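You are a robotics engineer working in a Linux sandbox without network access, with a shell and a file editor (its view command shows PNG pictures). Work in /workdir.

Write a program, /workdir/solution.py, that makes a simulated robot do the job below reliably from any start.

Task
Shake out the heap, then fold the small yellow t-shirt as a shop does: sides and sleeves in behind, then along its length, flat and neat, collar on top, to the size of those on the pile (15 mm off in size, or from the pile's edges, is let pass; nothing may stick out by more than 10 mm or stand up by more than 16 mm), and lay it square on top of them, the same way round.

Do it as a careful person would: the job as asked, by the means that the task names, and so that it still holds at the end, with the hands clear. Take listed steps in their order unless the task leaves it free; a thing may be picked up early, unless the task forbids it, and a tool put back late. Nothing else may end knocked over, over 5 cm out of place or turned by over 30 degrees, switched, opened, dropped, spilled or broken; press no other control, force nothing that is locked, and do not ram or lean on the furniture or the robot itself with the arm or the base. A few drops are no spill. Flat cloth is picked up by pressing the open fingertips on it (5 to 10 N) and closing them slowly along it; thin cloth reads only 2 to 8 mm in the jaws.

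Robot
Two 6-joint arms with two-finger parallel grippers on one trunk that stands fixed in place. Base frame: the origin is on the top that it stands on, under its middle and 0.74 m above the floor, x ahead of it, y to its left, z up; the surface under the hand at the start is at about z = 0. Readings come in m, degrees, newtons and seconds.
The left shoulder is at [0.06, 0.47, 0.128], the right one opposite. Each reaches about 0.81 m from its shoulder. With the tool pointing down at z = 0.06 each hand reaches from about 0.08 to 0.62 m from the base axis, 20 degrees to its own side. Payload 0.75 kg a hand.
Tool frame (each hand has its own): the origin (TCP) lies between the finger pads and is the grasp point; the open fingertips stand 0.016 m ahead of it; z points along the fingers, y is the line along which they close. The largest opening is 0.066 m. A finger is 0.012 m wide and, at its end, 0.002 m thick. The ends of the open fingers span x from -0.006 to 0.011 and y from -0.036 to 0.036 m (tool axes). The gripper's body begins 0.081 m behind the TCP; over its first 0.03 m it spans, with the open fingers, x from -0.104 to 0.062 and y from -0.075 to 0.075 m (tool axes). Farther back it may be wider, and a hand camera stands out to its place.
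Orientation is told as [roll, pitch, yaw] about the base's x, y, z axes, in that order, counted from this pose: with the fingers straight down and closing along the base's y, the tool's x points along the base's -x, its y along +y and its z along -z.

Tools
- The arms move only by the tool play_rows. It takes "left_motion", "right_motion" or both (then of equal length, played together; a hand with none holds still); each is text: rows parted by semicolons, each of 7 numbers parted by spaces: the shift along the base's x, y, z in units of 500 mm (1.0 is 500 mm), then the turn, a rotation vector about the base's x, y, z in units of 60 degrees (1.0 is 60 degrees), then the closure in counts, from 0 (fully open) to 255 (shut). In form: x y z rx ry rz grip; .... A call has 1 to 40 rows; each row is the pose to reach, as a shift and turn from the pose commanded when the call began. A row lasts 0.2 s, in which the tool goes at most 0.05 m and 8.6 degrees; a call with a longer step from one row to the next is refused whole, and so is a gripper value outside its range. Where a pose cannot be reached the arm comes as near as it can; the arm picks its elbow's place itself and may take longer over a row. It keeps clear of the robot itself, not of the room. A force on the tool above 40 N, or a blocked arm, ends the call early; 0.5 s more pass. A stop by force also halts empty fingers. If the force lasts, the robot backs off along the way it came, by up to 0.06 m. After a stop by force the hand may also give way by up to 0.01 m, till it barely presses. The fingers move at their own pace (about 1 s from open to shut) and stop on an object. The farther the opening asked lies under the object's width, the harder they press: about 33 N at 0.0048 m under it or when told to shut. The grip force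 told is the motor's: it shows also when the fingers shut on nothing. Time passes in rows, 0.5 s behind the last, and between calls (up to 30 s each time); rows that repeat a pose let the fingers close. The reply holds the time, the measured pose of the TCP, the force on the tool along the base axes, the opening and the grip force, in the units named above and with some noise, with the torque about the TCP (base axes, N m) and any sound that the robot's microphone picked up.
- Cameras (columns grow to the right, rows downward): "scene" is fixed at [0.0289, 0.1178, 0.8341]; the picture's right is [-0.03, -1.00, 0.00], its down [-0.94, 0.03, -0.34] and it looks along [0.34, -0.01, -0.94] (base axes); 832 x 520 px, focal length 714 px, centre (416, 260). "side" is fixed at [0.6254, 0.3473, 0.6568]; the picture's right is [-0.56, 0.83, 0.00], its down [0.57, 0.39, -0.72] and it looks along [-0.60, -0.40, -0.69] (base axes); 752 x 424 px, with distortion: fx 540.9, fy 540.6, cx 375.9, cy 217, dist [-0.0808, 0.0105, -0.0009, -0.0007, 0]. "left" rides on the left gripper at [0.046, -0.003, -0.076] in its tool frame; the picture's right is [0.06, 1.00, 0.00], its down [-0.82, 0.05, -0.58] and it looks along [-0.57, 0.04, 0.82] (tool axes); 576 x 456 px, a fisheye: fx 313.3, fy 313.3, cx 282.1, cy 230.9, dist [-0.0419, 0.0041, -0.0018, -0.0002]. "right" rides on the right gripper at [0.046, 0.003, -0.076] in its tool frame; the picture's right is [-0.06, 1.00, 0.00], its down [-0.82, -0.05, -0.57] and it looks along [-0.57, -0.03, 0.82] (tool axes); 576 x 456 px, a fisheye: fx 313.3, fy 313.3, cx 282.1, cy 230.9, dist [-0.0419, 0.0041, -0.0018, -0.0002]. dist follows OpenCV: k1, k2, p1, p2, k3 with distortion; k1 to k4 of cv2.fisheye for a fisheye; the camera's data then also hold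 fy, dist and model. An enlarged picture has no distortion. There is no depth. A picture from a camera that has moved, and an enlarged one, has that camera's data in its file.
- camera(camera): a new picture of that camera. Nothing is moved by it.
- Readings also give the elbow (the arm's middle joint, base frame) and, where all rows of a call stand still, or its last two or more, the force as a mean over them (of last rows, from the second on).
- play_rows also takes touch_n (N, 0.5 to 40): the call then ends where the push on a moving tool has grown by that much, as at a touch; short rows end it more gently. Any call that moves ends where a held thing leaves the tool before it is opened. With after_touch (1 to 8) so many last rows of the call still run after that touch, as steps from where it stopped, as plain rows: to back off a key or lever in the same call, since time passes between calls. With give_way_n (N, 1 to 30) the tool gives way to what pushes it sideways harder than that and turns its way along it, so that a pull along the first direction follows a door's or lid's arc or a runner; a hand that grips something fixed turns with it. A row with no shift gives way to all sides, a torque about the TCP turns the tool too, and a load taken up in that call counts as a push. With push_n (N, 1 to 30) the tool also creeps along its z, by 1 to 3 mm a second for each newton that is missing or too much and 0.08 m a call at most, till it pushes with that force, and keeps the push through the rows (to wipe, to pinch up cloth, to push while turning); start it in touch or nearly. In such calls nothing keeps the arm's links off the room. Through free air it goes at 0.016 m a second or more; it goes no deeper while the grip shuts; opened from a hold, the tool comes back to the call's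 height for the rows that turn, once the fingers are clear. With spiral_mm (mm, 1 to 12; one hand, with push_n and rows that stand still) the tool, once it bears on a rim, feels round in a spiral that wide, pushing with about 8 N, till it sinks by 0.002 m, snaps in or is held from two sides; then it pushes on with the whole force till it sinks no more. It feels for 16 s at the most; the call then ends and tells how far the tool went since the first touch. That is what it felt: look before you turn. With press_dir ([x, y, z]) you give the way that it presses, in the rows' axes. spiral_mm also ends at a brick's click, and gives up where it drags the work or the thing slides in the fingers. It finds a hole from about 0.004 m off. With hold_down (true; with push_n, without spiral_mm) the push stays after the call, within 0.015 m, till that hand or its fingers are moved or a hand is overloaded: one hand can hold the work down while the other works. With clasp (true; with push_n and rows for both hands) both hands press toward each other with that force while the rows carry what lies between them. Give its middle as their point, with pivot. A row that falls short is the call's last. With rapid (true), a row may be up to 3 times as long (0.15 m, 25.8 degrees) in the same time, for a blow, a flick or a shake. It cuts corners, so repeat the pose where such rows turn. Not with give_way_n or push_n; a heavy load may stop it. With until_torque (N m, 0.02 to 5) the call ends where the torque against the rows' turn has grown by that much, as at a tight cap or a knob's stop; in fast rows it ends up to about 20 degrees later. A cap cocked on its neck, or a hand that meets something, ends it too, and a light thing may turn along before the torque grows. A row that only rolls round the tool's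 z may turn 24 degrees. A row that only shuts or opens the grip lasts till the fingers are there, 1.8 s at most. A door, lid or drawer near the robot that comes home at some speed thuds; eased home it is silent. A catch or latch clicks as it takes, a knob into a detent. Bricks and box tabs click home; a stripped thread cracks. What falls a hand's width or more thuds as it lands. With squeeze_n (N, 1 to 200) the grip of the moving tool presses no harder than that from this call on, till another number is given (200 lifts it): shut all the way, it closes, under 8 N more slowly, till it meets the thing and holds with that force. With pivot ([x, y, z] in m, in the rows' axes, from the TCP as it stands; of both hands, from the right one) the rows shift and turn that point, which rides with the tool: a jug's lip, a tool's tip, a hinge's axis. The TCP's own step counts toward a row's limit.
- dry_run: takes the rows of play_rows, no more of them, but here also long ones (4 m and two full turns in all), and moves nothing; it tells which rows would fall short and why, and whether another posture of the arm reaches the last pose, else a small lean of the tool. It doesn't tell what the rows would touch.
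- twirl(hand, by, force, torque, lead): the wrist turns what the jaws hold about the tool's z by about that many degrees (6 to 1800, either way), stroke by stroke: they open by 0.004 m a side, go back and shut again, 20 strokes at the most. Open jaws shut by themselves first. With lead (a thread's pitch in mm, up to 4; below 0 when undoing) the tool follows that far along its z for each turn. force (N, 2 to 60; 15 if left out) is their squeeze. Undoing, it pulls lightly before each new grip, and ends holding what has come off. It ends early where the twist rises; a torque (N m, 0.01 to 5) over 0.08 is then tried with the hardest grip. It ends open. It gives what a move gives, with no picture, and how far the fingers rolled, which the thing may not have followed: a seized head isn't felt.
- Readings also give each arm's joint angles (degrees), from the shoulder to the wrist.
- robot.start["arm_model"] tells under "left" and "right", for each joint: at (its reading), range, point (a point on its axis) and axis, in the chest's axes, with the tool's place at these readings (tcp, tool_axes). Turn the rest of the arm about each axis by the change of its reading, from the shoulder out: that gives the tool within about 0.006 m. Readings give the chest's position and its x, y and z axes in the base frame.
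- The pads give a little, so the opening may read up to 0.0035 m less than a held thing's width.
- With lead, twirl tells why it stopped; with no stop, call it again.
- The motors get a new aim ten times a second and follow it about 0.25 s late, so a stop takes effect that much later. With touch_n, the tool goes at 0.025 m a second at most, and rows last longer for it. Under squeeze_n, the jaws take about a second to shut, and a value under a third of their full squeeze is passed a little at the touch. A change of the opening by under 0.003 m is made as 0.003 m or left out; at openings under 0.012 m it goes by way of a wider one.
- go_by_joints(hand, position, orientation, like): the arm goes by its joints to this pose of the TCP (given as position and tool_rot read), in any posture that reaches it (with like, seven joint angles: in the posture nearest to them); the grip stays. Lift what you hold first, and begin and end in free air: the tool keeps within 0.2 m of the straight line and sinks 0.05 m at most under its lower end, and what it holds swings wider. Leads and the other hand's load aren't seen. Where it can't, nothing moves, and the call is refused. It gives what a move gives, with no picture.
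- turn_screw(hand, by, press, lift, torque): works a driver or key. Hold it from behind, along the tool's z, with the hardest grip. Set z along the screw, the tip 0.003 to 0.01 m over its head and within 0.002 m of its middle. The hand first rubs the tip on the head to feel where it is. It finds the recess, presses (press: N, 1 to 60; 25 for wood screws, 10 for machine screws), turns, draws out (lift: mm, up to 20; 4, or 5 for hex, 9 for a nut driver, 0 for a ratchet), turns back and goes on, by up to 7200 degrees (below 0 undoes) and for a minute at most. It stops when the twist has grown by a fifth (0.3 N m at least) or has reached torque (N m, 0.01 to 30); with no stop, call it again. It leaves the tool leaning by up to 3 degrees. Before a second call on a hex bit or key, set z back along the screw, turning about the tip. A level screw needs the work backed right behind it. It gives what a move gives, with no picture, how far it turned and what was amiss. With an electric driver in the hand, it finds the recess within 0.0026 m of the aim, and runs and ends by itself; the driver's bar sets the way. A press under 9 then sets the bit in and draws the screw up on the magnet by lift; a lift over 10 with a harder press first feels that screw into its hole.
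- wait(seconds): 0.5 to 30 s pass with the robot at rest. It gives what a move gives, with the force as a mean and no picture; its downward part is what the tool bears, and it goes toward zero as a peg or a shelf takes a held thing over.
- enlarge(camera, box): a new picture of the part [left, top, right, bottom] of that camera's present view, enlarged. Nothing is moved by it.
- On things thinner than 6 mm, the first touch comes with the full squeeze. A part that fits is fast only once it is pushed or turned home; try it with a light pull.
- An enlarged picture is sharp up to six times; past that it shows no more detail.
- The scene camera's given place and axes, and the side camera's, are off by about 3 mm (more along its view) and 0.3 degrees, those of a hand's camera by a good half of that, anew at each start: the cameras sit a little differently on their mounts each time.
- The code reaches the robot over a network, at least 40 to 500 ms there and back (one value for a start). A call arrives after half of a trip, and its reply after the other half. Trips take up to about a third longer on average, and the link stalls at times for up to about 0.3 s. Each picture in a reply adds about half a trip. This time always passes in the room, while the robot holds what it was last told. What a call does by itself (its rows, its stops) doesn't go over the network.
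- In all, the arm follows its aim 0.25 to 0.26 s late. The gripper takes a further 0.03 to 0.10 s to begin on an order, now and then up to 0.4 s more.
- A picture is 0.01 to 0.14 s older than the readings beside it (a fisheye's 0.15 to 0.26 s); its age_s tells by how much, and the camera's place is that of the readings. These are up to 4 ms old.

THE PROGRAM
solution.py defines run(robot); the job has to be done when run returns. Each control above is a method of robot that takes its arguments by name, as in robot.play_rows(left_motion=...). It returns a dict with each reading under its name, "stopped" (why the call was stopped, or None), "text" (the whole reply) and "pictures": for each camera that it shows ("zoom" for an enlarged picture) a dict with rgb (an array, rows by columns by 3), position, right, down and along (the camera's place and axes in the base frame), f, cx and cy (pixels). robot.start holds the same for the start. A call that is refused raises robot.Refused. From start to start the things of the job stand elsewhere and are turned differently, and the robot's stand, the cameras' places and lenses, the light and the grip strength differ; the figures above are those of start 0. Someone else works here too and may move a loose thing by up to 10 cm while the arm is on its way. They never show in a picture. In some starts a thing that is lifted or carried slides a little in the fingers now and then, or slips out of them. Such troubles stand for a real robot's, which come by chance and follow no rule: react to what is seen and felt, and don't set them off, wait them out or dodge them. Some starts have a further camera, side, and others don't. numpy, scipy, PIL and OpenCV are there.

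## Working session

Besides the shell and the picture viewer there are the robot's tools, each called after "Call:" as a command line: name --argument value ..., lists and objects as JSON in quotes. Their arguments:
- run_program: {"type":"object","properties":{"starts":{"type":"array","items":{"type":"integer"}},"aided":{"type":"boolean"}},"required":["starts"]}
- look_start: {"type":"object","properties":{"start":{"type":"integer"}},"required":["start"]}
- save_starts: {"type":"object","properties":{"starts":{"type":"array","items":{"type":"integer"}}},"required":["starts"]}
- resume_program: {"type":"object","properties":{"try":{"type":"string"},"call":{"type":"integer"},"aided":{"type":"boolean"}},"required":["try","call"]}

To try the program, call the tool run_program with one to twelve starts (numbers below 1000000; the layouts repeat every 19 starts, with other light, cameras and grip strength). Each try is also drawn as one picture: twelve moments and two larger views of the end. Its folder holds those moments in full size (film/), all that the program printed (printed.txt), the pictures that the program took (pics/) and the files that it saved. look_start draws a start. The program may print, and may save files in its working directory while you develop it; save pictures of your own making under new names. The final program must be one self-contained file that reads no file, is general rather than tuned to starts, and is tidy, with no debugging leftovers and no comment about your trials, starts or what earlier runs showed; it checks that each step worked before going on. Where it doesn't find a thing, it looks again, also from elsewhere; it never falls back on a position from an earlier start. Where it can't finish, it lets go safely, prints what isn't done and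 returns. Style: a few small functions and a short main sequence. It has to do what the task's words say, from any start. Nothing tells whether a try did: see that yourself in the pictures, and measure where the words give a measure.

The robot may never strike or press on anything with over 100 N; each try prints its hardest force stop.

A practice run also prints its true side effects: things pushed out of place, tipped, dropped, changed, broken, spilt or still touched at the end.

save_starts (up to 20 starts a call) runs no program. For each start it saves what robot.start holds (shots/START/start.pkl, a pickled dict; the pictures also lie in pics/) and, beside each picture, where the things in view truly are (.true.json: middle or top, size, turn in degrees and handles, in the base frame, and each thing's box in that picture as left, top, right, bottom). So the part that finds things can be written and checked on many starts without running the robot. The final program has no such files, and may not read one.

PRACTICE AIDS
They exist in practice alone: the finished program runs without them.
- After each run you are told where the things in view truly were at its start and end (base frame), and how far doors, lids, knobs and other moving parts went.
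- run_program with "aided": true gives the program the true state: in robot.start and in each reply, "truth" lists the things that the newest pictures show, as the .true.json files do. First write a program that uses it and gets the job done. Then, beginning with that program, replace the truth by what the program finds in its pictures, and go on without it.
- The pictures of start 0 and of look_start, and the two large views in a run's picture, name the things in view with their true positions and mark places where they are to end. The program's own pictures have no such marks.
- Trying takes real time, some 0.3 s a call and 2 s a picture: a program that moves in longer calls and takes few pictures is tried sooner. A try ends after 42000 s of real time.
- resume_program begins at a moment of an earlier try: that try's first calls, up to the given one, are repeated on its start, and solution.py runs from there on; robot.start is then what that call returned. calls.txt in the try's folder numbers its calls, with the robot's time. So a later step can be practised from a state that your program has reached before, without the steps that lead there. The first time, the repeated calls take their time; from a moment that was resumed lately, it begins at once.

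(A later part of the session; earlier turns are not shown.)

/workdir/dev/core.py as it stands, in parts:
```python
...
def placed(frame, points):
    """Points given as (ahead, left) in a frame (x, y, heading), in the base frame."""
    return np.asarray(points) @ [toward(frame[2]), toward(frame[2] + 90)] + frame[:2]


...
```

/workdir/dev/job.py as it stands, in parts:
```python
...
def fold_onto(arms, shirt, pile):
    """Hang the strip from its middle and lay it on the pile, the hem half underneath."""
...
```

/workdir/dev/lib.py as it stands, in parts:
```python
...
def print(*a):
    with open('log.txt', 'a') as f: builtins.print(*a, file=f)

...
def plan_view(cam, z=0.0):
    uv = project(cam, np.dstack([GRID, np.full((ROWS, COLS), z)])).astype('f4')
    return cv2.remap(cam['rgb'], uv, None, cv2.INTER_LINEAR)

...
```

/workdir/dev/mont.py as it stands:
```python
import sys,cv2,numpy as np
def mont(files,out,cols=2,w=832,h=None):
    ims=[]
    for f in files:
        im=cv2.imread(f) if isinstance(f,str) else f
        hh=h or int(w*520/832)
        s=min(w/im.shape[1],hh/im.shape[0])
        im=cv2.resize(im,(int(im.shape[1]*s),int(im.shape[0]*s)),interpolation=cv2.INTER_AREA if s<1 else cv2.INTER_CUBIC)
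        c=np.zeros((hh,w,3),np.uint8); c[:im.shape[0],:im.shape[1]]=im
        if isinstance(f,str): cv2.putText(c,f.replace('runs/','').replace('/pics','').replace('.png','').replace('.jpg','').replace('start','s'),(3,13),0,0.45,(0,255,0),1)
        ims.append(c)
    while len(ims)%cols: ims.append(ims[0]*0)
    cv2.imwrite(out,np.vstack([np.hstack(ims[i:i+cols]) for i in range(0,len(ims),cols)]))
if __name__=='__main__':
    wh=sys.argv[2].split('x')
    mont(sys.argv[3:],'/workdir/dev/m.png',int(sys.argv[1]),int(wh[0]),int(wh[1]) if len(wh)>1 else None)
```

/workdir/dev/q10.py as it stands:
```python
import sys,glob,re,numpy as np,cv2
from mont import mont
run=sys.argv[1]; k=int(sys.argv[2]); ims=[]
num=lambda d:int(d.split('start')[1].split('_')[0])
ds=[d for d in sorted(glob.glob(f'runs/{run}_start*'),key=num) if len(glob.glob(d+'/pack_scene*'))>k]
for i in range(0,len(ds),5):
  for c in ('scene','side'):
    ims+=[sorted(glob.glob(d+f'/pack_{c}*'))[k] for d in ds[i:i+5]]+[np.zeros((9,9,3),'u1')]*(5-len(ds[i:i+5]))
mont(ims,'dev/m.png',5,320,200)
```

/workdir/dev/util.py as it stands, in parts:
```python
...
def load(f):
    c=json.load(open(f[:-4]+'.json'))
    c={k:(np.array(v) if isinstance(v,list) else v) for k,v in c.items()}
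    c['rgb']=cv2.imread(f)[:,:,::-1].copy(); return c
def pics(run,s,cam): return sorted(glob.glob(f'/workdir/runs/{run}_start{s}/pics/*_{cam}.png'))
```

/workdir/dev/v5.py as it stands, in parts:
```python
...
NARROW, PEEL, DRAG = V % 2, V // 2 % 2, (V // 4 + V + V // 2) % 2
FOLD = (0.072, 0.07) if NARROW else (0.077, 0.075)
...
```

```bash
cd /workdir
cat > dev/q14.py <<'E'
import sys,glob,re,json,numpy as np
num=lambda d:int(d.split('start')[1].split('_')[0])
def arrs(l): return [np.array(json.loads(x)) for x in re.findall(r'\[[-\d.,\[\]e]+\]',l)]
r=lambda v:str(np.round(np.array(v)*1000).astype(int).tolist()).replace(', ',',')
for d in sorted(glob.glob(f'runs/{sys.argv[1]}_start*'),key=num):
    L=open(d+'/log.txt').read().split('\n')
    print('==',num(d),[l for l in L if 'VARIANT' in l][0].split()[-1],[l[:60] for l in L if 'MISHAP' in l])
    for i,l in enumerate(L):
        if l.startswith('   strip1'):
            p=arrs(L[i+1]); print('  strip',r(arrs(l)[1]),'w',r(p[0][:,0]-p[0][:,1]),'neck',r(p[1][1]),'own',r(p[2][:,1]))
        if l.startswith('   packet'):
            a=arrs(l);p=arrs(L[i+1]); tp=[x for x in L[:i] if x.startswith('   truepile')][-1]
            print('  pack',r(a[1]),'lo',r(a[2]),'hi',r(a[3]),'w',r(p[0][:,0]-p[0][:,1]),'neck',r(p[1]),'hem',r(p[2][:2]),'top',tp.split()[-1])
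E
python3 dev/q14.py 018; python3 dev/q10.py 018 1
```

```text
== 521 [1,0,1] ['   MISHAP the shirt would not lie flat']
== 1900 [0,0,0] []
  strip [395,164] w [163,157,158,158] neck -19 own [-4,24,-18,48]
  pack [205,213] lo [-97,-103] hi [107,112] w [208,199,161] neck [81,-37] hem [[85,-46],[63,94]] top 0.087
  pack [211,212] lo [-108,-103] hi [103,111] w [208,201,161] neck [80,-35] hem [[86,-46],[63,94]] top 0.074
  pack [212,204] lo [-108,-76] hi [104,128] w [177,174,161] neck [84,-12] hem [[91,-19],[47,117]] top 0.082
  pack [212,209] lo [-108,-80] hi [104,129] w [186,188,164] neck [86,-12] hem [[92,-19],[50,117]] top 0.078
  pack [206,205] lo [-104,-101] hi [103,105] w [191,185,161] neck [85,-36] hem [[90,-43],[62,97]] top 0.078
== 1941 [1,1,1] []
  strip [383,164] w [163,157,157,156] neck 2 own [15,-11,43,-38]
  pack [197,189] lo [-97,-91] hi [101,98] w [185,178,160] neck [86,2] hem [[70,47],[83,-31]] top 0.081
  pack [207,191] lo [-109,-91] hi [101,100] w [186,178,162] neck [86,4] hem [[70,50],[83,-30]] top 0.071
  pack [208,185] lo [-93,-137] hi [127,58] w [183,176,152] neck [102,-56] hem [[99,-9],[92,-88]] top 0.074
  pack [206,187] lo [-93,-136] hi [125,59] w [184,177,153] neck [103,-55] hem [[100,-9],[92,-89]] top 0.07
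  pack [199,198] lo [-97,-115] hi [103,85] w [189,181,159] neck [93,-40] hem [[76,35],[86,-46]] top 0.077
== 1961 [0,0,0] []
  strip [389,164] w [159,152,154,157] neck -9 own [37,-28,38,-46]
  pack [192,183] lo [-96,-91] hi [96,92] w [181,175,158] neck [81,-14] hem [[66,55],[65,-23]] top 0.083
  pack [203,183] lo [-111,-90] hi [96,94] w [182,177,156] neck [82,-11] hem [[67,58],[63,-23]] top 0.073
  pack [203,174] lo [-103,-141] hi [110,56] w [177,171,157] neck [90,-74] hem [[91,-9],[69,-73]] top 0.073
  pack [203,178] lo [-103,-143] hi [110,57] w [182,173,159] neck [89,-75] hem [[92,-8],[69,-76]] top 0.073
  pack [199,175] lo [-108,-83] hi [93,94] w [175,169,152] neck [84,-6] hem [[67,60],[64,-12]] top 0.073
== 1983 [1,0,1] []
  strip [388,156] w [150,145,152,150] neck -9 own [20,-22,40,-30]
  pack [188,172] lo [-99,-88] hi [89,84] w [166,163,155] neck [85,-25] hem [[68,16],[73,-23]] top 0.083
  pack [199,174] lo [-110,-88] hi [89,86] w [170,170,152] neck [81,-22] hem [[68,21],[72,-21]] top 0.074
  pack [202,166] lo [-104,-129] hi [106,57] w [166,163,155] neck [90,-74] hem [[85,-32],[83,-69]] top 0.077
  pack [202,168] lo [-104,-128] hi [109,57] w [168,164,155] neck [91,-72] hem [[87,-30],[82,-67]] top 0.073
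  pack [199,168] lo [-112,-79] hi [90,89] w [159,167,155] neck [80,-15] hem [[67,26],[71,-12]] top 0.073
== 2003 [0,1,1] []
  strip [385,166] w [162,156,162,166] neck 15 own [25,-20,22,31]
  pack [203,208] lo [-102,-95] hi [101,113] w [208,191,164] neck [91,-8] hem [[54,111],[70,-25]] top 0.084
  pack [211,213] lo [-112,-94] hi [100,118] w [211,192,164] neck [92,-7] hem [[52,112],[69,-27]] top 0.074
  pack [212,188] lo [-117,-148] hi [100,40] w [172,175,161] neck [87,-74] hem [[66,37],[62,-83]] top 0.078
  pack [217,191] lo [-118,-149] hi [101,41] w [181,181,162] neck [88,-74] hem [[66,38],[62,-84]] top 0.078
  pack [204,184] lo [-111,-81] hi [92,107] w [175,174,162] neck [92,-1] hem [[53,106],[67,-14]] top 0.078
== 2023 [0,1,1] ['   MISHAP the fingers caught no cloth', '   MISHAP the fingers caught no cloth', '   MISHAP the shirt would not lie flat']
== 2043 [1,1,0] []
  strip [383,154] w [152,145,148,149] neck 14 own [-9,-18,47,-32]
  pack [198,190] lo [-102,-90] hi [97,100] w [185,172,153] neck [85,22] hem [[77,40],[72,-44]] top 0.078
  pack [208,191] lo [-110,-91] hi [98,100] w [186,173,152] neck [86,21] hem [[77,39],[72,-45]] top 0.07
  pack [208,182] lo [-115,-148] hi [95,34] w [173,167,155] neck [82,-44] hem [[74,-26],[66,-102]] top 0.072
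  pack [207,185] lo [-114,-148] hi [95,36] w [177,170,155] neck [83,-42] hem [[74,-25],[67,-102]] top 0.071
  pack [178,204] lo [-101,-88] hi [103,90] w [177,162,144] neck [89,16] hem [[79,34],[74,-44]] top 0.071
== 2064 [0,0,1] []
  strip [390,161] w [153,151,156,160] neck -26 own [25,-6,64,-20]
  pack [208,197] lo [-109,-100] hi [102,96] w [189,185,167] neck [92,-26] hem [[23,54],[76,-53]] top 0.082
  pack [213,196] lo [-116,-98] hi [98,97] w [195,187,165] neck [90,-21] hem [[24,59],[77,-50]] top 0.077
  pack [217,184] lo [-118,-144] hi [97,43] w [178,174,162] neck [87,-73] hem [[24,2],[70,-96]] top 0.081
  pack [215,189] lo [-117,-144] hi [97,45] w [183,177,163] neck [87,-72] hem [[27,7],[71,-96]] top 0.078
  pack [172,217] lo [-87,-154] hi [104,59] w [169,207,95] neck [100,-96] hem [[33,28],[75,-92]] top 0.074
== 2084 [1,1,0] []
  strip [387,150] w [147,144,150,148] neck 5 own [-11,1,-34,32]
  pack [205,163] lo [-95,-77] hi [111,93] w [159,161,150] neck [77,21] hem [[75,-8],[75,55]] top 0.081
  pack [204,169] lo [-103,-77] hi [108,99] w [162,166,151] neck [77,26] hem [[75,-7],[73,64]] top 0.074
  pack [209,158] lo [-100,-76] hi [113,92] w [153,157,148] neck [80,31] hem [[79,-1],[77,57]] top 0.076
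  pack [206,163] lo [-101,-76] hi [113,101] w [161,163,149] neck [83,30] hem [[79,-1],[77,64]] top 0.074
  pack [208,181] lo [-104,-75] hi [110,116] w [178,177,169] neck [84,23] hem [[79,-10],[79,56]] top 0.073
== 2106 [1,0,0] []
  strip [382,151] w [138,137,140,147] neck 3 own [14,-11,-28,-31]
  pack [198,173] lo [-91,-81] hi [111,92] w [170,164,148] neck [91,1] hem [[86,64],[96,-50]] top 0.079
  pack [202,177] lo [-100,-82] hi [107,96] w [172,167,143] neck [90,3] hem [[86,67],[96,-51]] top 0.072
  pack [205,171] lo [-89,-139] hi [128,39] w [164,159,134] neck [101,-70] hem [[115,-9],[93,-115]] top 0.075
  pack [205,173] lo [-88,-138] hi [129,40] w [163,160,133] neck [104,-69] hem [[117,-7],[93,-115]] top 0.075
  pack [194,191] lo [-82,-136] hi [111,55] w [191,172,159] neck [105,-62] hem [[99,30],[105,-92]] top 0.079
== 2127 [0,1,0] []
  strip [382,158] w [155,149,151,155] neck -4 own [25,-10,-35,-29]
  pack [199,176] lo [-105,-86] hi [95,89] w [173,170,157] neck [85,-6] hem [[59,40],[59,-36]] top 0.086
  pack [206,181] lo [-115,-88] hi [91,93] w [178,172,158] neck [84,-2] hem [[59,43],[63,-38]] top 0.077
  pack [207,169] lo [-114,-80] hi [93,89] w [165,159,156] neck [88,0] hem [[62,41],[65,-32]] top 0.079
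  pack [207,178] lo [-114,-82] hi [93,96] w [175,168,157] neck [87,-1] hem [[61,44],[65,-33]] top 0.077
  pack [200,176] lo [-117,-90] hi [84,85] w [174,168,154] neck [81,-7] hem [[54,38],[60,-39]] top 0.077
```

View /workdir/dev/m.png

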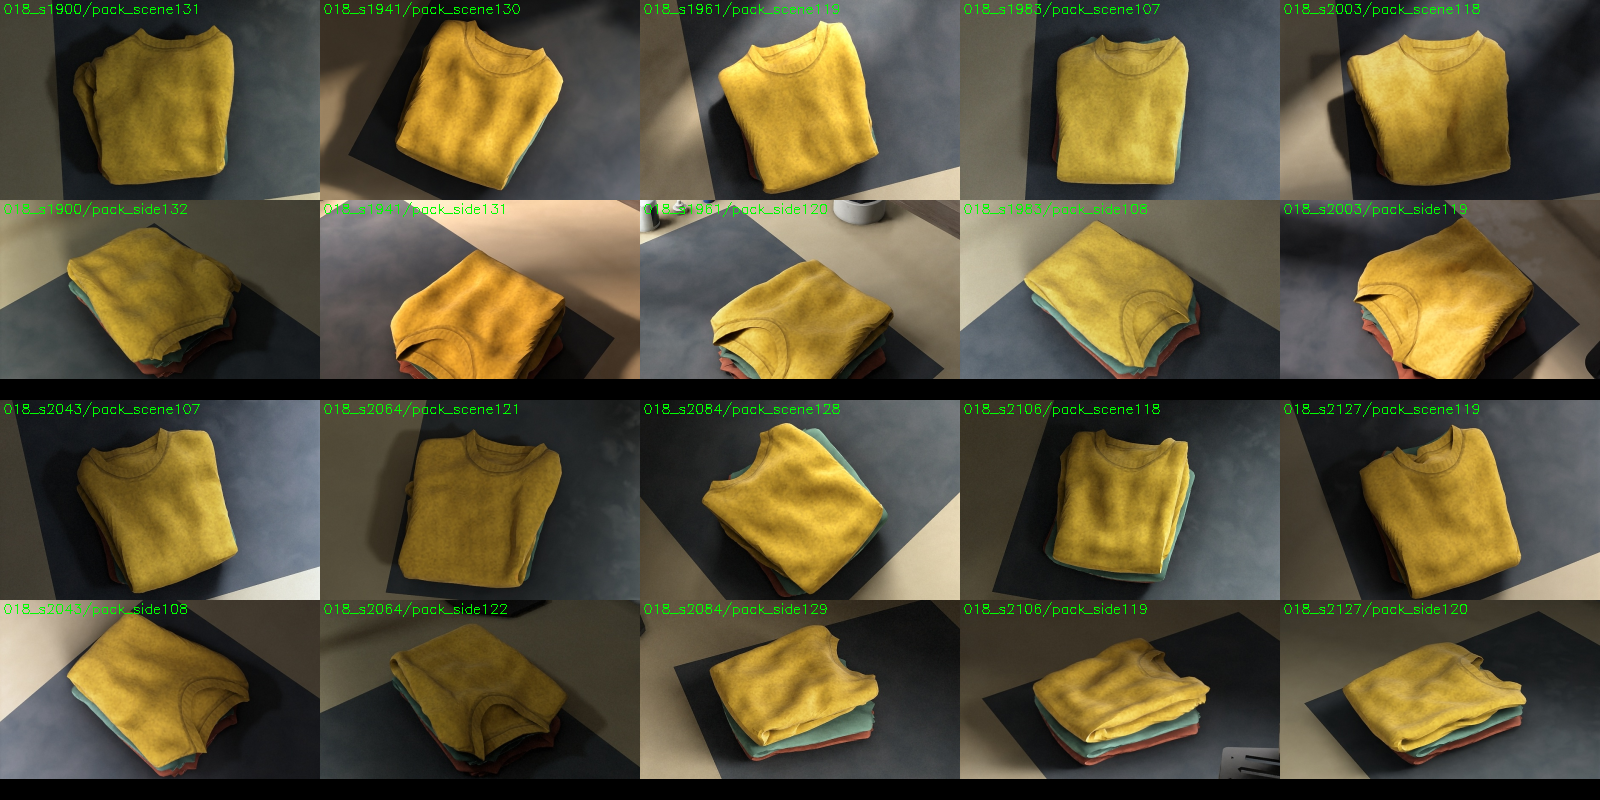

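```bash
cd /workdir; for s in 1900 1941 1961 1983 2003 2043 2064 2084 2106 2127; do echo "== $s"; sed -n '/square_up/,$p' runs/018_start$s/log.txt | grep -E '^   (return|pile|truepile)|!!' | tail -n +2 | sed 's/BOX.*//; s/under.*//' | cut -c1-150 | tr '\n' ';' | sed 's/   / /g'; echo; done; grep push_pile runs/018_start2064/log.txt | cut -c1-150
```

```text
== 1900
 truepile [0.317,0.206,5.0] ; return [0.321,0.19,-0.407] [0.338,0.418,-34.6] -24.193 -0.032 0.227; truepile [0.357,0.422,-14.0] ; pile scene [0.357,0.429,-19.44] [1] 0.034; return [0.357,0.429,-19.44] [0.338,0.418,-34.6] -25.16 -0.01 -0.019; truepile [0.357,0.422,-14.0] ;
== 1941
 truepile [0.331,0.155,-14.0] ; return [0.314,0.196,-0.17] [0.323,0.415,-15.652] -5.482 -0.003 0.218; truepile [0.32,0.427,1.0] ; pile scene [0.322,0.417,-5.194] [1] 0.033; return [0.322,0.417,-5.194] [0.323,0.415,-15.652] -20.457 0.002 -0.003; truepile [0.32,0.427,1.0] ;
== 1961
 truepile [0.325,0.144,-13.0] ; return [0.313,0.19,3.24] [0.401,0.425,25.428] 12.188 0.125 0.217; truepile [0.439,0.128,-22.0] ; pile scene [0.435,0.137,-18.435] [1] 0.032; return [0.435,0.137,-18.435] [0.401,0.425,25.428] 50.227 -0.0 0.29; truepile [0.388,0.429,38.0] ; pile scene [0.38,0.427,40.314] [1] 0.03; return [0.38,0.427,40.314] [0.401,0.425,25.428] -24.886 0.017 -0.012; truepile [0.388,0.429,38.0] ;
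== 1983
 truepile [0.33,0.163,-12.0] ; return [0.315,0.204,-0.164] [0.413,0.388,-12.69] -22.525 0.059 0.199; truepile [0.37,0.16,-13.0] ; pile scene [0.36,0.168,-10.954] [1] 0.031; return [0.36,0.168,-10.954] [0.413,0.388,-12.69] -5.202 -0.0 0.226; truepile [0.434,0.384,-12.0] ; pile scene [0.424,0.391,-10.244] [1] 0.03; return [0.424,0.391,-10.244] [0.413,0.388,-12.69] -12.446 -0.01 -0.006; truepile [0.434,0.384,-12.0] ;
== 2003
 truepile [0.315,0.137,-11.0] ; return [0.316,0.195,-0.567] [0.415,0.477,0.775] -8.658 0.074 0.289; truepile [0.389,0.128,-16.0] ; pile scene [0.388,0.143,-15.55] [1] 0.034; return [0.388,0.143,-15.55] [0.415,0.477,0.775] 21.651 0.0 0.335; truepile [0.422,0.481,7.0] ; pile scene [0.412,0.494,8.896] [1] 0.031; return [0.412,0.494,8.896] [0.415,0.477,0.775] -18.121 0.003 -0.018; truepile [0.422,0.481,7.0] ;
== 2043
 truepile [0.312,0.102,2.0] ; return [0.316,0.159,1.897] [0.397,0.423,30.22] 18.324 0.13 0.244; truepile [0.434,0.088,-12.0] ; pile scene [0.43,0.088,-10.146] [1] 0.032; return [0.43,0.088,-10.146] [0.397,0.423,30.22] 31.771 0.0 0.336; truepile [0.542,0.386,-40.0] ; pile scene [0.537,0.384,53.746] [1] 0.03; return [0.537,0.384,53.746] [0.397,0.423,30.22] -13.526 -0.068 0.129; truepile [0.416,0.465,-62.0] ; pile scene [0.417,0.464,28.757] [1] 0.03; return [0.417,0.464,28.757] [0.397,0.423,30.22] -8.537 -0.036 -0.03; truepile [0.416,0.465,-62.0] ;
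== 2064
 truepile [0.293,0.173,-5.0] ; return [0.298,0.221,-2.918] [0.334,0.453,-6.509] -11.81 0.0 0.235; truepile [0.316,0.486,-5.0] ; pile scene [0.328,0.438,4.514] [1] 0.028; return [0.328,0.438,4.514] [0.334,0.453,-6.509] -21.023 0.004 0.016; truepile [0.316,0.486,-5.0] ;
== 2084
 truepile [0.314,0.183,-1.0] ; return [0.314,0.177,-3.063] [0.419,0.441,-31.457] -37.359 -0.0 0.284; truepile [0.429,0.443,-36.0] ; pile scene [0.443,0.461,-29.427] [1] 0.033; return [0.443,0.461,-29.427] [0.419,0.441,-31.457] -12.03 -0.008 -0.03; truepile [0.429,0.443,-36.0] ;
== 2106
 truepile [0.327,0.136,-18.0] ; return [0.317,0.183,-1.565] [0.432,0.465,-24.071] -32.507 0.024 0.303; truepile [0.438,0.486,-36.0] ; pile scene [0.429,0.447,-37.235] [1] 0.031; return [0.429,0.447,-37.235] [0.432,0.465,-24.071] 23.163 -0.005 0.017; truepile [0.438,0.486,-36.0] ;
== 2127
 truepile [0.319,0.193,-3.0] ; return [0.313,0.184,-0.934] [0.333,0.386,-13.722] -9.795 -0.0 0.204; truepile [0.333,0.39,-3.0] ; pile scene [0.315,0.386,-0.707] [1] 0.031; return [0.315,0.386,-0.707] [0.333,0.386,-13.722] -23.014 0.017 0.004; truepile [0.333,0.39,-3.0] ;
#153 316.2s/2233 return_pile/push_pile | l [292,101,12] e[-2,0,-2] F[0,-1,2] w66.0
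#154 322.4s/2309 return_pile/push_pile | l [303,337,170] e[-1,2,-10] F[0,1,-4] w66.0
```

```bash
cd /workdir; python3 - <<'E'
import sys,glob; sys.path.insert(0,'dev')
from mont import mont
fs=[]
for s in (2043,2064,2106):
    t=sorted(glob.glob(f'runs/018_start{s}/top*.jpg')); L=open(f'runs/018_start{s}/log.txt').read()
    k=L[:L.index('   return')].count('   top')-1
    f=t[k:k+7]; fs+=f+[f[-1]]*(7-len(f))
mont(fs,'dev/m.png',7,228,220)
E
```

```text
(no output)
```

View /workdir/dev/m.png

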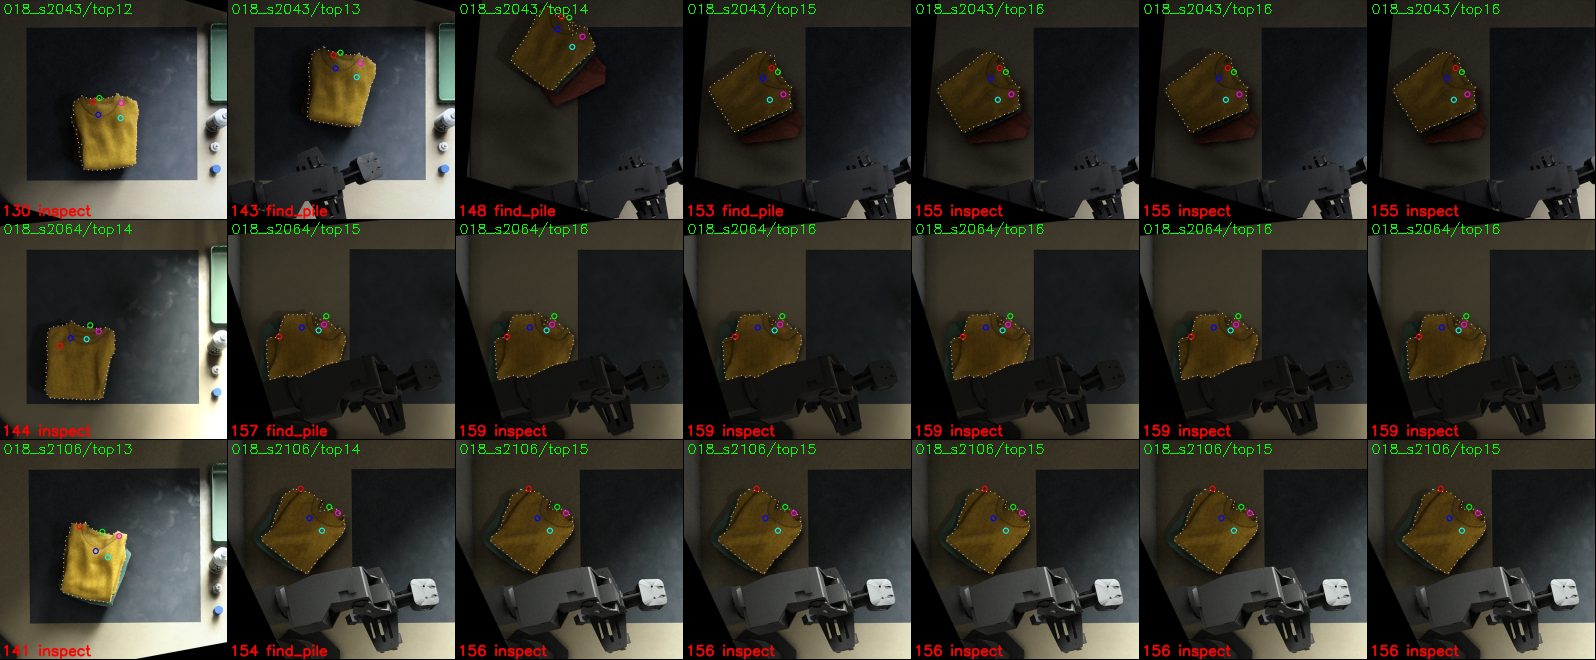

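```bash
cd /workdir
ls runs/018_start1983/pics | tail -12; grep stereo runs/018_start1983/log.txt | grep -v '^#'; cat runs/018_start1983/pics/$(ls runs/018_start1983/pics | grep left.json | tail -1); cat dev/util.py
```

```text
174_side.json
174_side.png
175_scene.json
175_scene.png
176_side.json
176_side.png
177_scene.json
177_scene.png
178_zoom.json
178_zoom.png
179_zoom.json
179_zoom.png
   stereo 96 [0.315,0.204,-0.164]
   stereo 98 [0.315,0.204,-0.164]
   stereo 110 [0.315,0.204,-0.164]
   stereo 112 [0.315,0.204,-0.164]
   stereo 134 [0.315,0.204,-0.164]
   stereo 136 [0.315,0.204,-0.164]
{"position": [0.1686, 0.235, 0.2764], "right": [-0.0566, 0.9982, 0.0198], "down": [0.8236, 0.0355, 0.566], "along": [0.5643, 0.0484, -0.8242], "f": 313.3, "cx": 282.1, "cy": 230.9, "fy": 313.3, "dist": [-0.0419, 0.0041, -0.0018, -0.0002], "model": "fisheye", "age_s": 0.197}import json,cv2,glob,numpy as np
def load(f):
    c=json.load(open(f[:-4]+'.json'))
    c={k:(np.array(v) if isinstance(v,list) else v) for k,v in c.items()}
    c['rgb']=cv2.imread(f)[:,:,::-1].copy(); return c
def pics(run,s,cam): return sorted(glob.glob(f'/workdir/runs/{run}_start{s}/pics/*_{cam}.png'))
```

```bash
cd /workdir/dev; cat > q15.py <<'E'
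import sys,re,json; sys.path.insert(0,'/workdir')
from util import *; import solution as S; from mont import mont
from scipy import ndimage
def relief(a,b,pile,zs=np.arange(-0.012,0.105,0.002)):
    g=np.dstack(np.meshgrid(np.arange(.13,-.13,-.001),np.arange(.13,-.13,-.001),indexing='ij')); grid=S.placed(pile,g)
    def hp(im):
        x=np.log(im.astype('f4').sum(-1)+20); x=cv2.GaussianBlur(x,(0,0),0.9)-cv2.GaussianBlur(x,(0,0),4); return x/np.sqrt(cv2.GaussianBlur(x*x,(0,0),4)+1e-6)
    best=None
    for sh in (-.003,-.002,-.001,0,.001,.002,.003):
        sc=np.array([cv2.GaussianBlur(hp(S.plan_view(a,z,grid+[sh/2,0]))*hp(S.plan_view(b,z,grid-[sh/2,0])),(0,0),4) for z in zs])
        q=sc.max(0)[50:-50,60:-60].mean()
        if best is None or q>best[0]: best=q,sh,sc
    q,sh,sc=best
    return zs[sc.argmax(0)],sc.max(0),q,sh,grid
if __name__=='__main__':
    run,k=sys.argv[1],int(sys.argv[2]); ims=[[],[]]
    num=lambda d:int(d.split('start')[1].split('_')[0])
    for d in sorted(glob.glob(f'/workdir/runs/{run}_start*'),key=num):
        L=open(d+'/log.txt').read(); m=re.findall(r'   stereo \d+ (\[.*\])',L)
        if len(m)<2*k+2: continue
        fs=pics(run,num(d),'left')[-len(m):]; pile=np.array(json.loads(m[0]))
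        a,b=load(fs[2*k]),load(fs[2*k+1]); z,c,q,sh,grid=relief(a,b,pile)
        z=ndimage.median_filter(z,7); inner=z[45:-45,62:-62]
        tops=re.findall(r'top ([\d.]+)\n   top\d+ \(call \d+\)\n   packet',L)
        print(num(d),'q %.2f sh %.3f'%(q,sh),'pct',np.round(np.percentile(inner,[5,25,50,75,95,99.5])*1000).astype(int).tolist(),'true',tops[[0,1,3][k]] if len(tops)>3 else tops)
        col=cv2.applyColorMap(np.clip((z-.04)/.045*255,0,255).astype('u1'),cv2.COLORMAP_TURBO); col[c<.35]=0
        ims[0].append(S.plan_view(a,.06,grid)[:,:,::-1]); ims[1].append(col)
    n=5; out=[]
    for i in range(0,len(ims[0]),n):
        for r in ims: out+=r[i:i+n]+[r[0]*0]*(n-len(r[i:i+n]))
    mont(out,'m.png',n,260,260)
E
python3 q15.py 018 1
```

```text
1900 q 0.68 sh 0.001 pct [8, 54, 60, 66, 84, 104] true 0.074
1941 q 0.67 sh -0.003 pct [8, 58, 62, 64, 78, 102] true 0.071
1961 q 0.69 sh 0.002 pct [16, 52, 58, 64, 88, 104] true 0.073
1983 q 0.71 sh -0.001 pct [4, 56, 64, 68, 80, 104] true 0.074
2003 q 0.70 sh -0.003 pct [14, 48, 62, 68, 86, 102] true 0.074
2043 q 0.53 sh 0.003 pct [0, 44, 60, 64, 88, 102] true 0.07
2064 q 0.70 sh -0.002 pct [24, 56, 62, 66, 82, 102] true 0.077
2084 q 0.69 sh -0.003 pct [10, 56, 62, 64, 78, 102] true 0.074
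2106 q 0.50 sh -0.003 pct [-6, 28, 62, 74, 98, 104] true 0.072
2127 q 0.63 sh 0.003 pct [4, 56, 60, 66, 82, 102] true 0.077
```

View /workdir/dev/m.png

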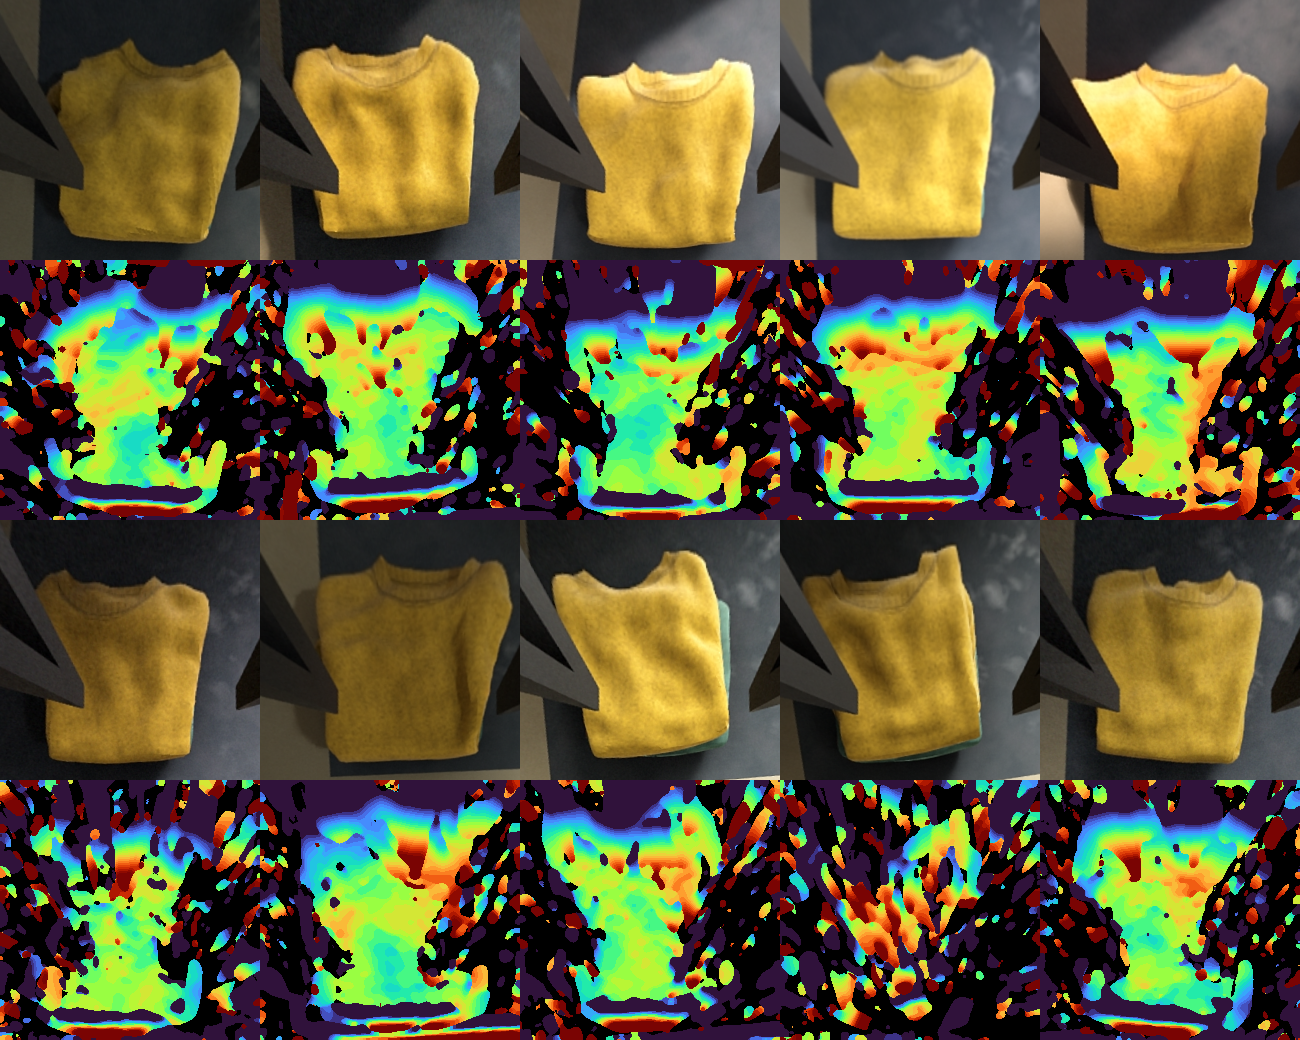

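```bash
cd /workdir
python3 - <<'E'
import sys,glob,re; sys.path.insert(0,'dev')
import cv2,numpy as np
from mont import mont
rows=[]
for s in (521,2023,1900,2043,2084,2127):
    d=f'runs/018_start{s}'; L=open(d+'/log.txt').read(); L=L.split('   edge')[0]
    t=re.findall(r'   (top\d+)',L)[:8]; rows+=[f'{d}/{x}.jpg' for x in t]+[np.zeros((9,9,3),'u1')]*(8-len(t))
    print(s,[(l[:150]) for l in L.split('\n') if l.startswith(('   fit','   rope','   MISHAP'))] if s in(521,2023) else '')
mont(rows,'dev/m.png',8,200,194)
E
```

```text
521 ['   fit [0.345,0.198,83.917] [1.0,0.278,0.0,0.0,0.0] [0.613,0.048,0.795] [0.5,0.208] 0.027', '   rope 0.386', '   fit [0.671,0.067,-8.404] [0.0,0.0,0.433,0.833,0.958] [0.672,0.069,-7.883] [0.964,0.958] 0.081', '   fit [0.516,0.039,-0.773] [0.0,0.5,0.4,0.889,0.958] [0.516,0.038,-0.859] [0.964,0.958] 0.107', '   fit [0.51,0.083,6.482] [0.853,0.889,0.5,0.556,0.458] [0.524,0.043,-4.588] [0.607,0.667] 0.105', '   rope 0.391', '   fit [0.636,-0.133,-53.993] [0.0,0.0,0.033,0.5,0.917] [0.703,0.174,31.308] [0.536,0.833] 0.066', '   MISHAP the shirt would not lie flat']
2023 ['   fit [0.445,0.093,-12.494] [0.971,0.222,0.0,0.0,0.0] [0.634,0.171,28.761] [0.464,0.25] 0.028', '   rope 0.198', '   rope 0.359', '   fit [0.399,0.228,130.772] [1.0,0.611,0.5,0.5,0.0] [0.703,0.009,-19.815] [0.429,0.75] 0.067', '   MISHAP the fingers caught no cloth', '   fit [0.395,0.228,131.057] [1.0,0.722,0.5,0.5,0.0] [0.698,-0.002,-21.935] [0.464,0.708] 0.068', '   MISHAP the fingers caught no cloth', '   fit [0.395,0.228,130.858] [1.0,0.667,0.5,0.5,0.0] [0.698,-0.001,-21.791] [0.5,0.708] 0.068', '   MISHAP the shirt would not lie flat']
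1900 
2043 
2084 
2127 
```

View /workdir/dev/m.png

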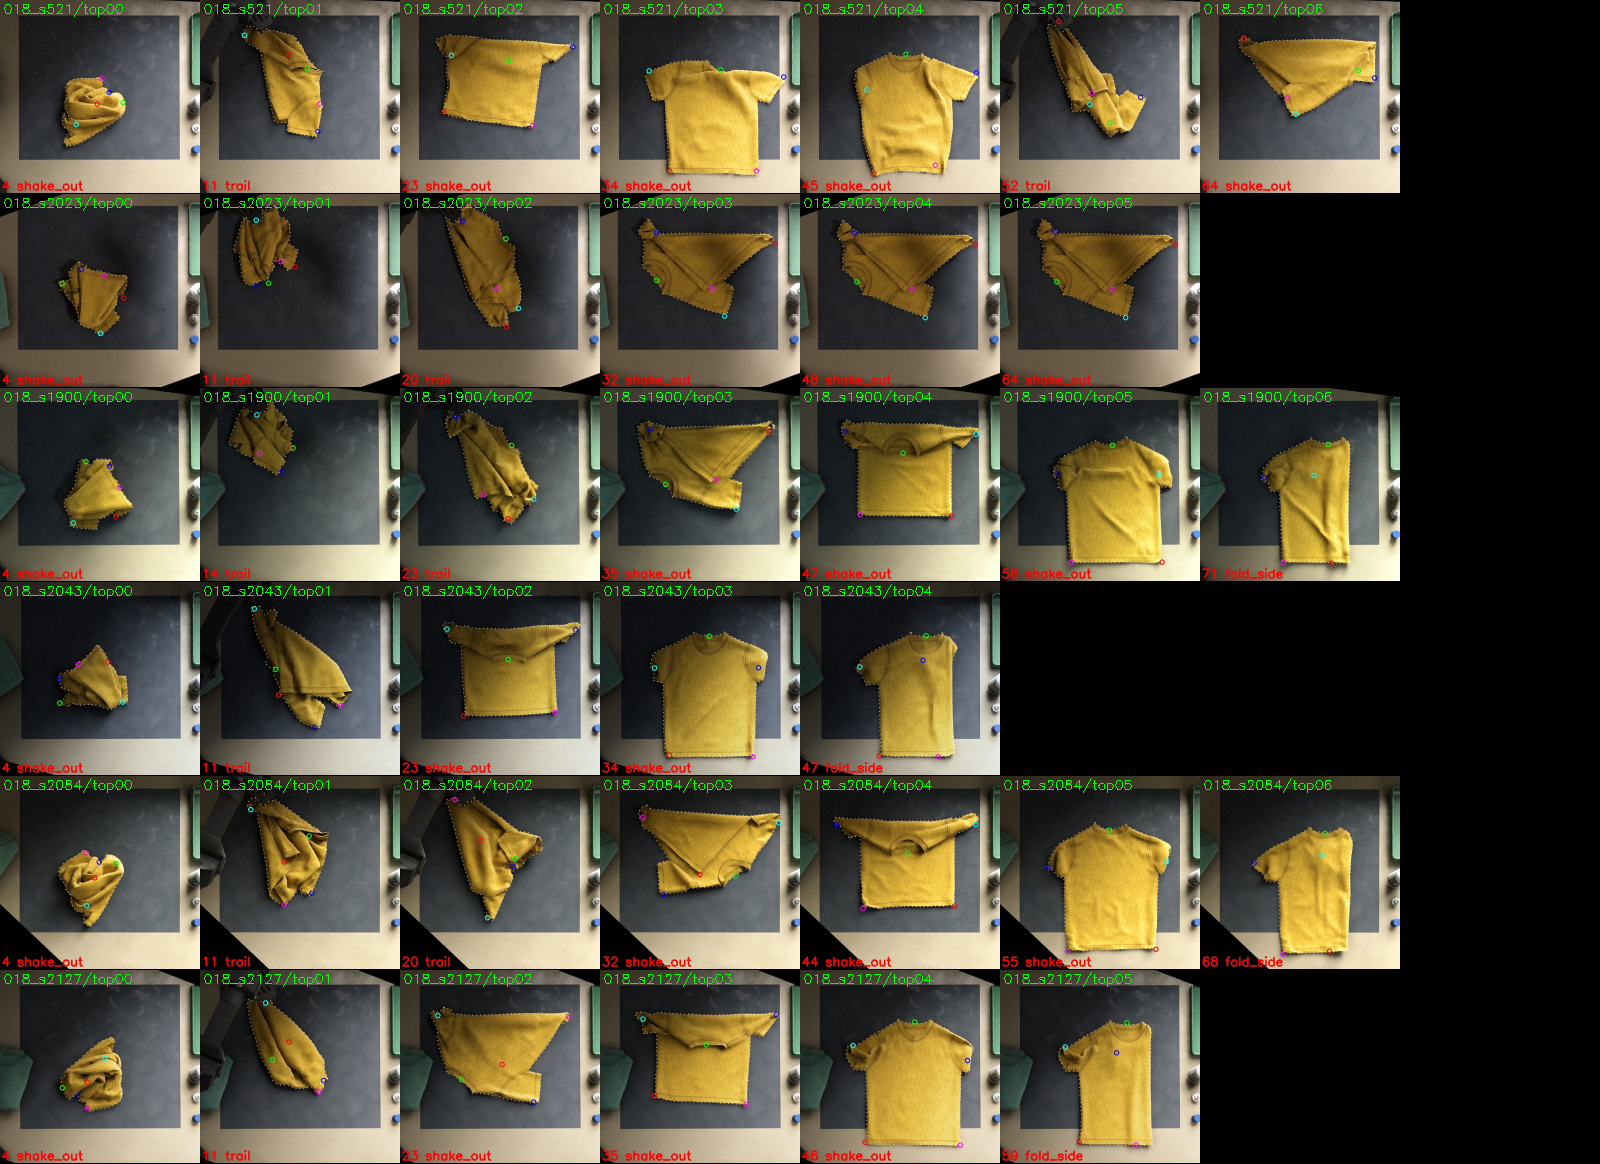

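```bash
cd /workdir; grep -E '^#(3[3-9]|4[0-4]) ' runs/018_start2023/log.txt | cut -c1-230
cat > dev/q16.py <<'E'
import sys,glob,re,json,numpy as np
num=lambda d:int(d.split('start')[1].split('_')[0])
def arrs(l): return [np.array(json.loads(x)) for x in re.findall(r'\[[-\d.,\[\]e]+\]',l)]
for run in sys.argv[1:]:
  for d in sorted(glob.glob(f'runs/{run}_start*'),key=num):
    L=open(d+'/log.txt').read().split('\n')
    ip=[i for i,l in enumerate(L) if l.startswith('   packet')]
    if not ip: continue
    p=arrs(L[ip[0]+1]); c=p[0].mean(1)*1000
    s=arrs(L[[i for i,l in enumerate(L) if l.startswith('   strip1')][0]+1]); cs=s[0].mean(1)*1000
    rows=[arrs(l) for l in L[:ip[0]] if re.match(r'#\d+ \S+ fold_onto(/pinch)? \|',l) and l.count('|')==2]
    dz=[int(r[0][2]+r[1][2]-r[3][2]-r[4][2]) for r in rows][:-2]; dx=[int(r[1][0]-r[4][0]) for r in rows][:-2]
    print(run,num(d),'centre shoulder/mid/fold',np.round(c).tolist(),'strip',np.round(cs[[0,2]]).tolist(),'dz(l-r)',dz)
E
python3 dev/q16.py 017 018
```

```text
#33 86.4s/1360 spread/pinch | l [558,254,3] e[-1,1,-3] F[3,-1,6] w40.6 | r [311,7,3] e[1,-2,-2] F[2,2,4] w40.1
#34 88.8s/1378 shake_out/spread/pinch | l [558,254,3] e[-2,4,-3] F[-5,3,9] w0.0 | r [311,7,3] e[3,-1,-3] F[-3,-7,9] w3.6
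#35 90.7s/1392 shake_out/spread/pinch | l [558,254,48] e[-7,4,-29] F[7,-2,-2] w48.2
#36 92.1s/1402 spread/pinch | l [558,254,3] e[-2,2,-3] F[-1,1,9] w48.6
#37 94.3s/1420 shake_out/spread/pinch | l [558,254,3] e[-3,4,-3] F[-2,2,8] w0.0
#38 96.4s/1435 shake_out/spread/pinch | l [558,254,48] e[-7,5,-29] F[0,0,-4] w56.2
#39 97.8s/1446 spread/pinch | l [558,254,3] e[-3,3,-3] F[3,0,6] w56.3
#40 99.8s/1462 shake_out/spread/pinch | l [558,254,3] e[-4,5,-3] F[-4,2,10] w0.0
#41 101.9s/1479 shake_out/spread/pinch | l [558,254,48] e[-7,6,-23] F[0,0,-4] w55.5
#42 103.3s/1491 spread/pinch | l [558,254,3] e[-4,3,-3] F[0,0,8] w55.8
#43 105.6s/1508 shake_out/let_go | l [558,254,3] e[-4,4,-3] F[0,0,12] w50.9 | r [311,7,3] e[0,1,-3] F[0,1,5] w49.7
#44 110.2s/1517 shake_out/park | l [280,470,200] e[-2,-5,-4] F[5,-1,2] w49.8 | r [200,-300,200] e[1,3,-11] F[3,4,3] w50.0
017 521 centre shoulder/mid/fold [-7.0, -1.0, -1.0] strip [0.0, -4.0] dz(l-r) [3, 2, -9, 7, 1, 16, -1]
017 1900 centre shoulder/mid/fold [3.0, 0.0, 2.0] strip [0.0, -1.0] dz(l-r) [-6, -6, 12, -3, 5, 19, -6]
017 1941 centre shoulder/mid/fold [-4.0, -1.0, 3.0] strip [0.0, 1.0] dz(l-r) [2, 2, 23, 7, 10, 7, -2]
017 1983 centre shoulder/mid/fold [-5.0, -4.0, 4.0] strip [1.0, 1.0] dz(l-r) [-2, -2, 13, 2, 1, 17, -6]
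017 2003 centre shoulder/mid/fold [-20.0, -12.0, -6.0] strip [1.0, 0.0] dz(l-r) [3, 3, -8, 4, 2, 20, -4]
017 2043 centre shoulder/mid/fold [-5.0, -2.0, -5.0] strip [0.0, -1.0] dz(l-r) [-7, -7, -19, -1, 0, 15, 1]
017 2064 centre shoulder/mid/fold [2.0, 12.0, 13.0] strip [1.0, -3.0] dz(l-r) [-5, -6, -1, 3, 4, 16, 0]
017 2106 centre shoulder/mid/fold [-3.0, 3.0, -2.0] strip [-0.0, -3.0] dz(l-r) [7, 8, 6, 12, 10, 7, 1]
017 2127 centre shoulder/mid/fold [5.0, 14.0, 15.0] strip [1.0, 10.0] dz(l-r) [-3, -3, 8, -2, 2, 19, -4]
018 1900 centre shoulder/mid/fold [1.0, 4.0, 4.0] strip [1.0, -2.0] dz(l-r) [-3, -4, 2, -1, 4, 17, -2]
018 1941 centre shoulder/mid/fold [4.0, 4.0, 3.0] strip [1.0, -2.0] dz(l-r) [3, 2, 2, 5, 2, 15, 0]
018 1961 centre shoulder/mid/fold [1.0, -2.0, 3.0] strip [-3.0, -3.0] dz(l-r) [3, 2, 6, 2, 9, 8, 4]
018 1983 centre shoulder/mid/fold [-4.0, -2.0, 4.0] strip [2.0, -2.0] dz(l-r) [0, 1, 6, 7, 6, 10, -1]
018 2003 centre shoulder/mid/fold [9.0, 8.0, 4.0] strip [2.0, -1.0] dz(l-r) [7, 8, 2, 7, 1, 21, -2]
018 2043 centre shoulder/mid/fold [3.0, 4.0, 1.0] strip [0.0, 2.0] dz(l-r) [-4, -4, -22, -2, 9, 10, -1]
018 2064 centre shoulder/mid/fold [-3.0, 2.0, 5.0] strip [1.0, -2.0] dz(l-r) [-4, -5, 3, 3, 1, 16, -1]
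018 2084 centre shoulder/mid/fold [11.0, 8.0, -2.0] strip [-2.0, 0.0] dz(l-r) [-5, -6, -18, -6, 4, 14, -4]
018 2106 centre shoulder/mid/fold [6.0, 2.0, -1.0] strip [6.0, 1.0] dz(l-r) [7, 8, 6, 5, 3, 15, 1]
018 2127 centre shoulder/mid/fold [1.0, 0.0, 4.0] strip [1.0, -3.0] dz(l-r) [-4, -4, -18, -3, 3, 19, -3]
```

```bash
cd /workdir; python3 - <<'E'
import sys,glob,re; sys.path.insert(0,'dev')
import cv2,numpy as np
from mont import mont
ims=[]
for d in sorted(glob.glob('runs/01[5-8]_start*')):
    L=open(d+'/log.txt').read(); F=re.findall(r'FACE (\w+)',L)
    for f,t in zip(sorted(glob.glob(d+'/face_scene*.jpg')),F):
        im=cv2.imread(f); h,w=im.shape[:2]; im=im[:,w//2-h//2:w//2+h//2].copy(); cv2.putText(im,d[5:8]+' '+d[14:]+' '+t[0],(5,40),0,1.5,(0,255,0),3); ims.append((t,im))
ims.sort(key=lambda x:x[0]); print(len(ims),sum(t=='True' for t,_ in ims),im.shape)
mont([i for _,i in ims],'dev/m.png',8,200,200)
E
```

```text
43 33 (520, 520, 3)
```

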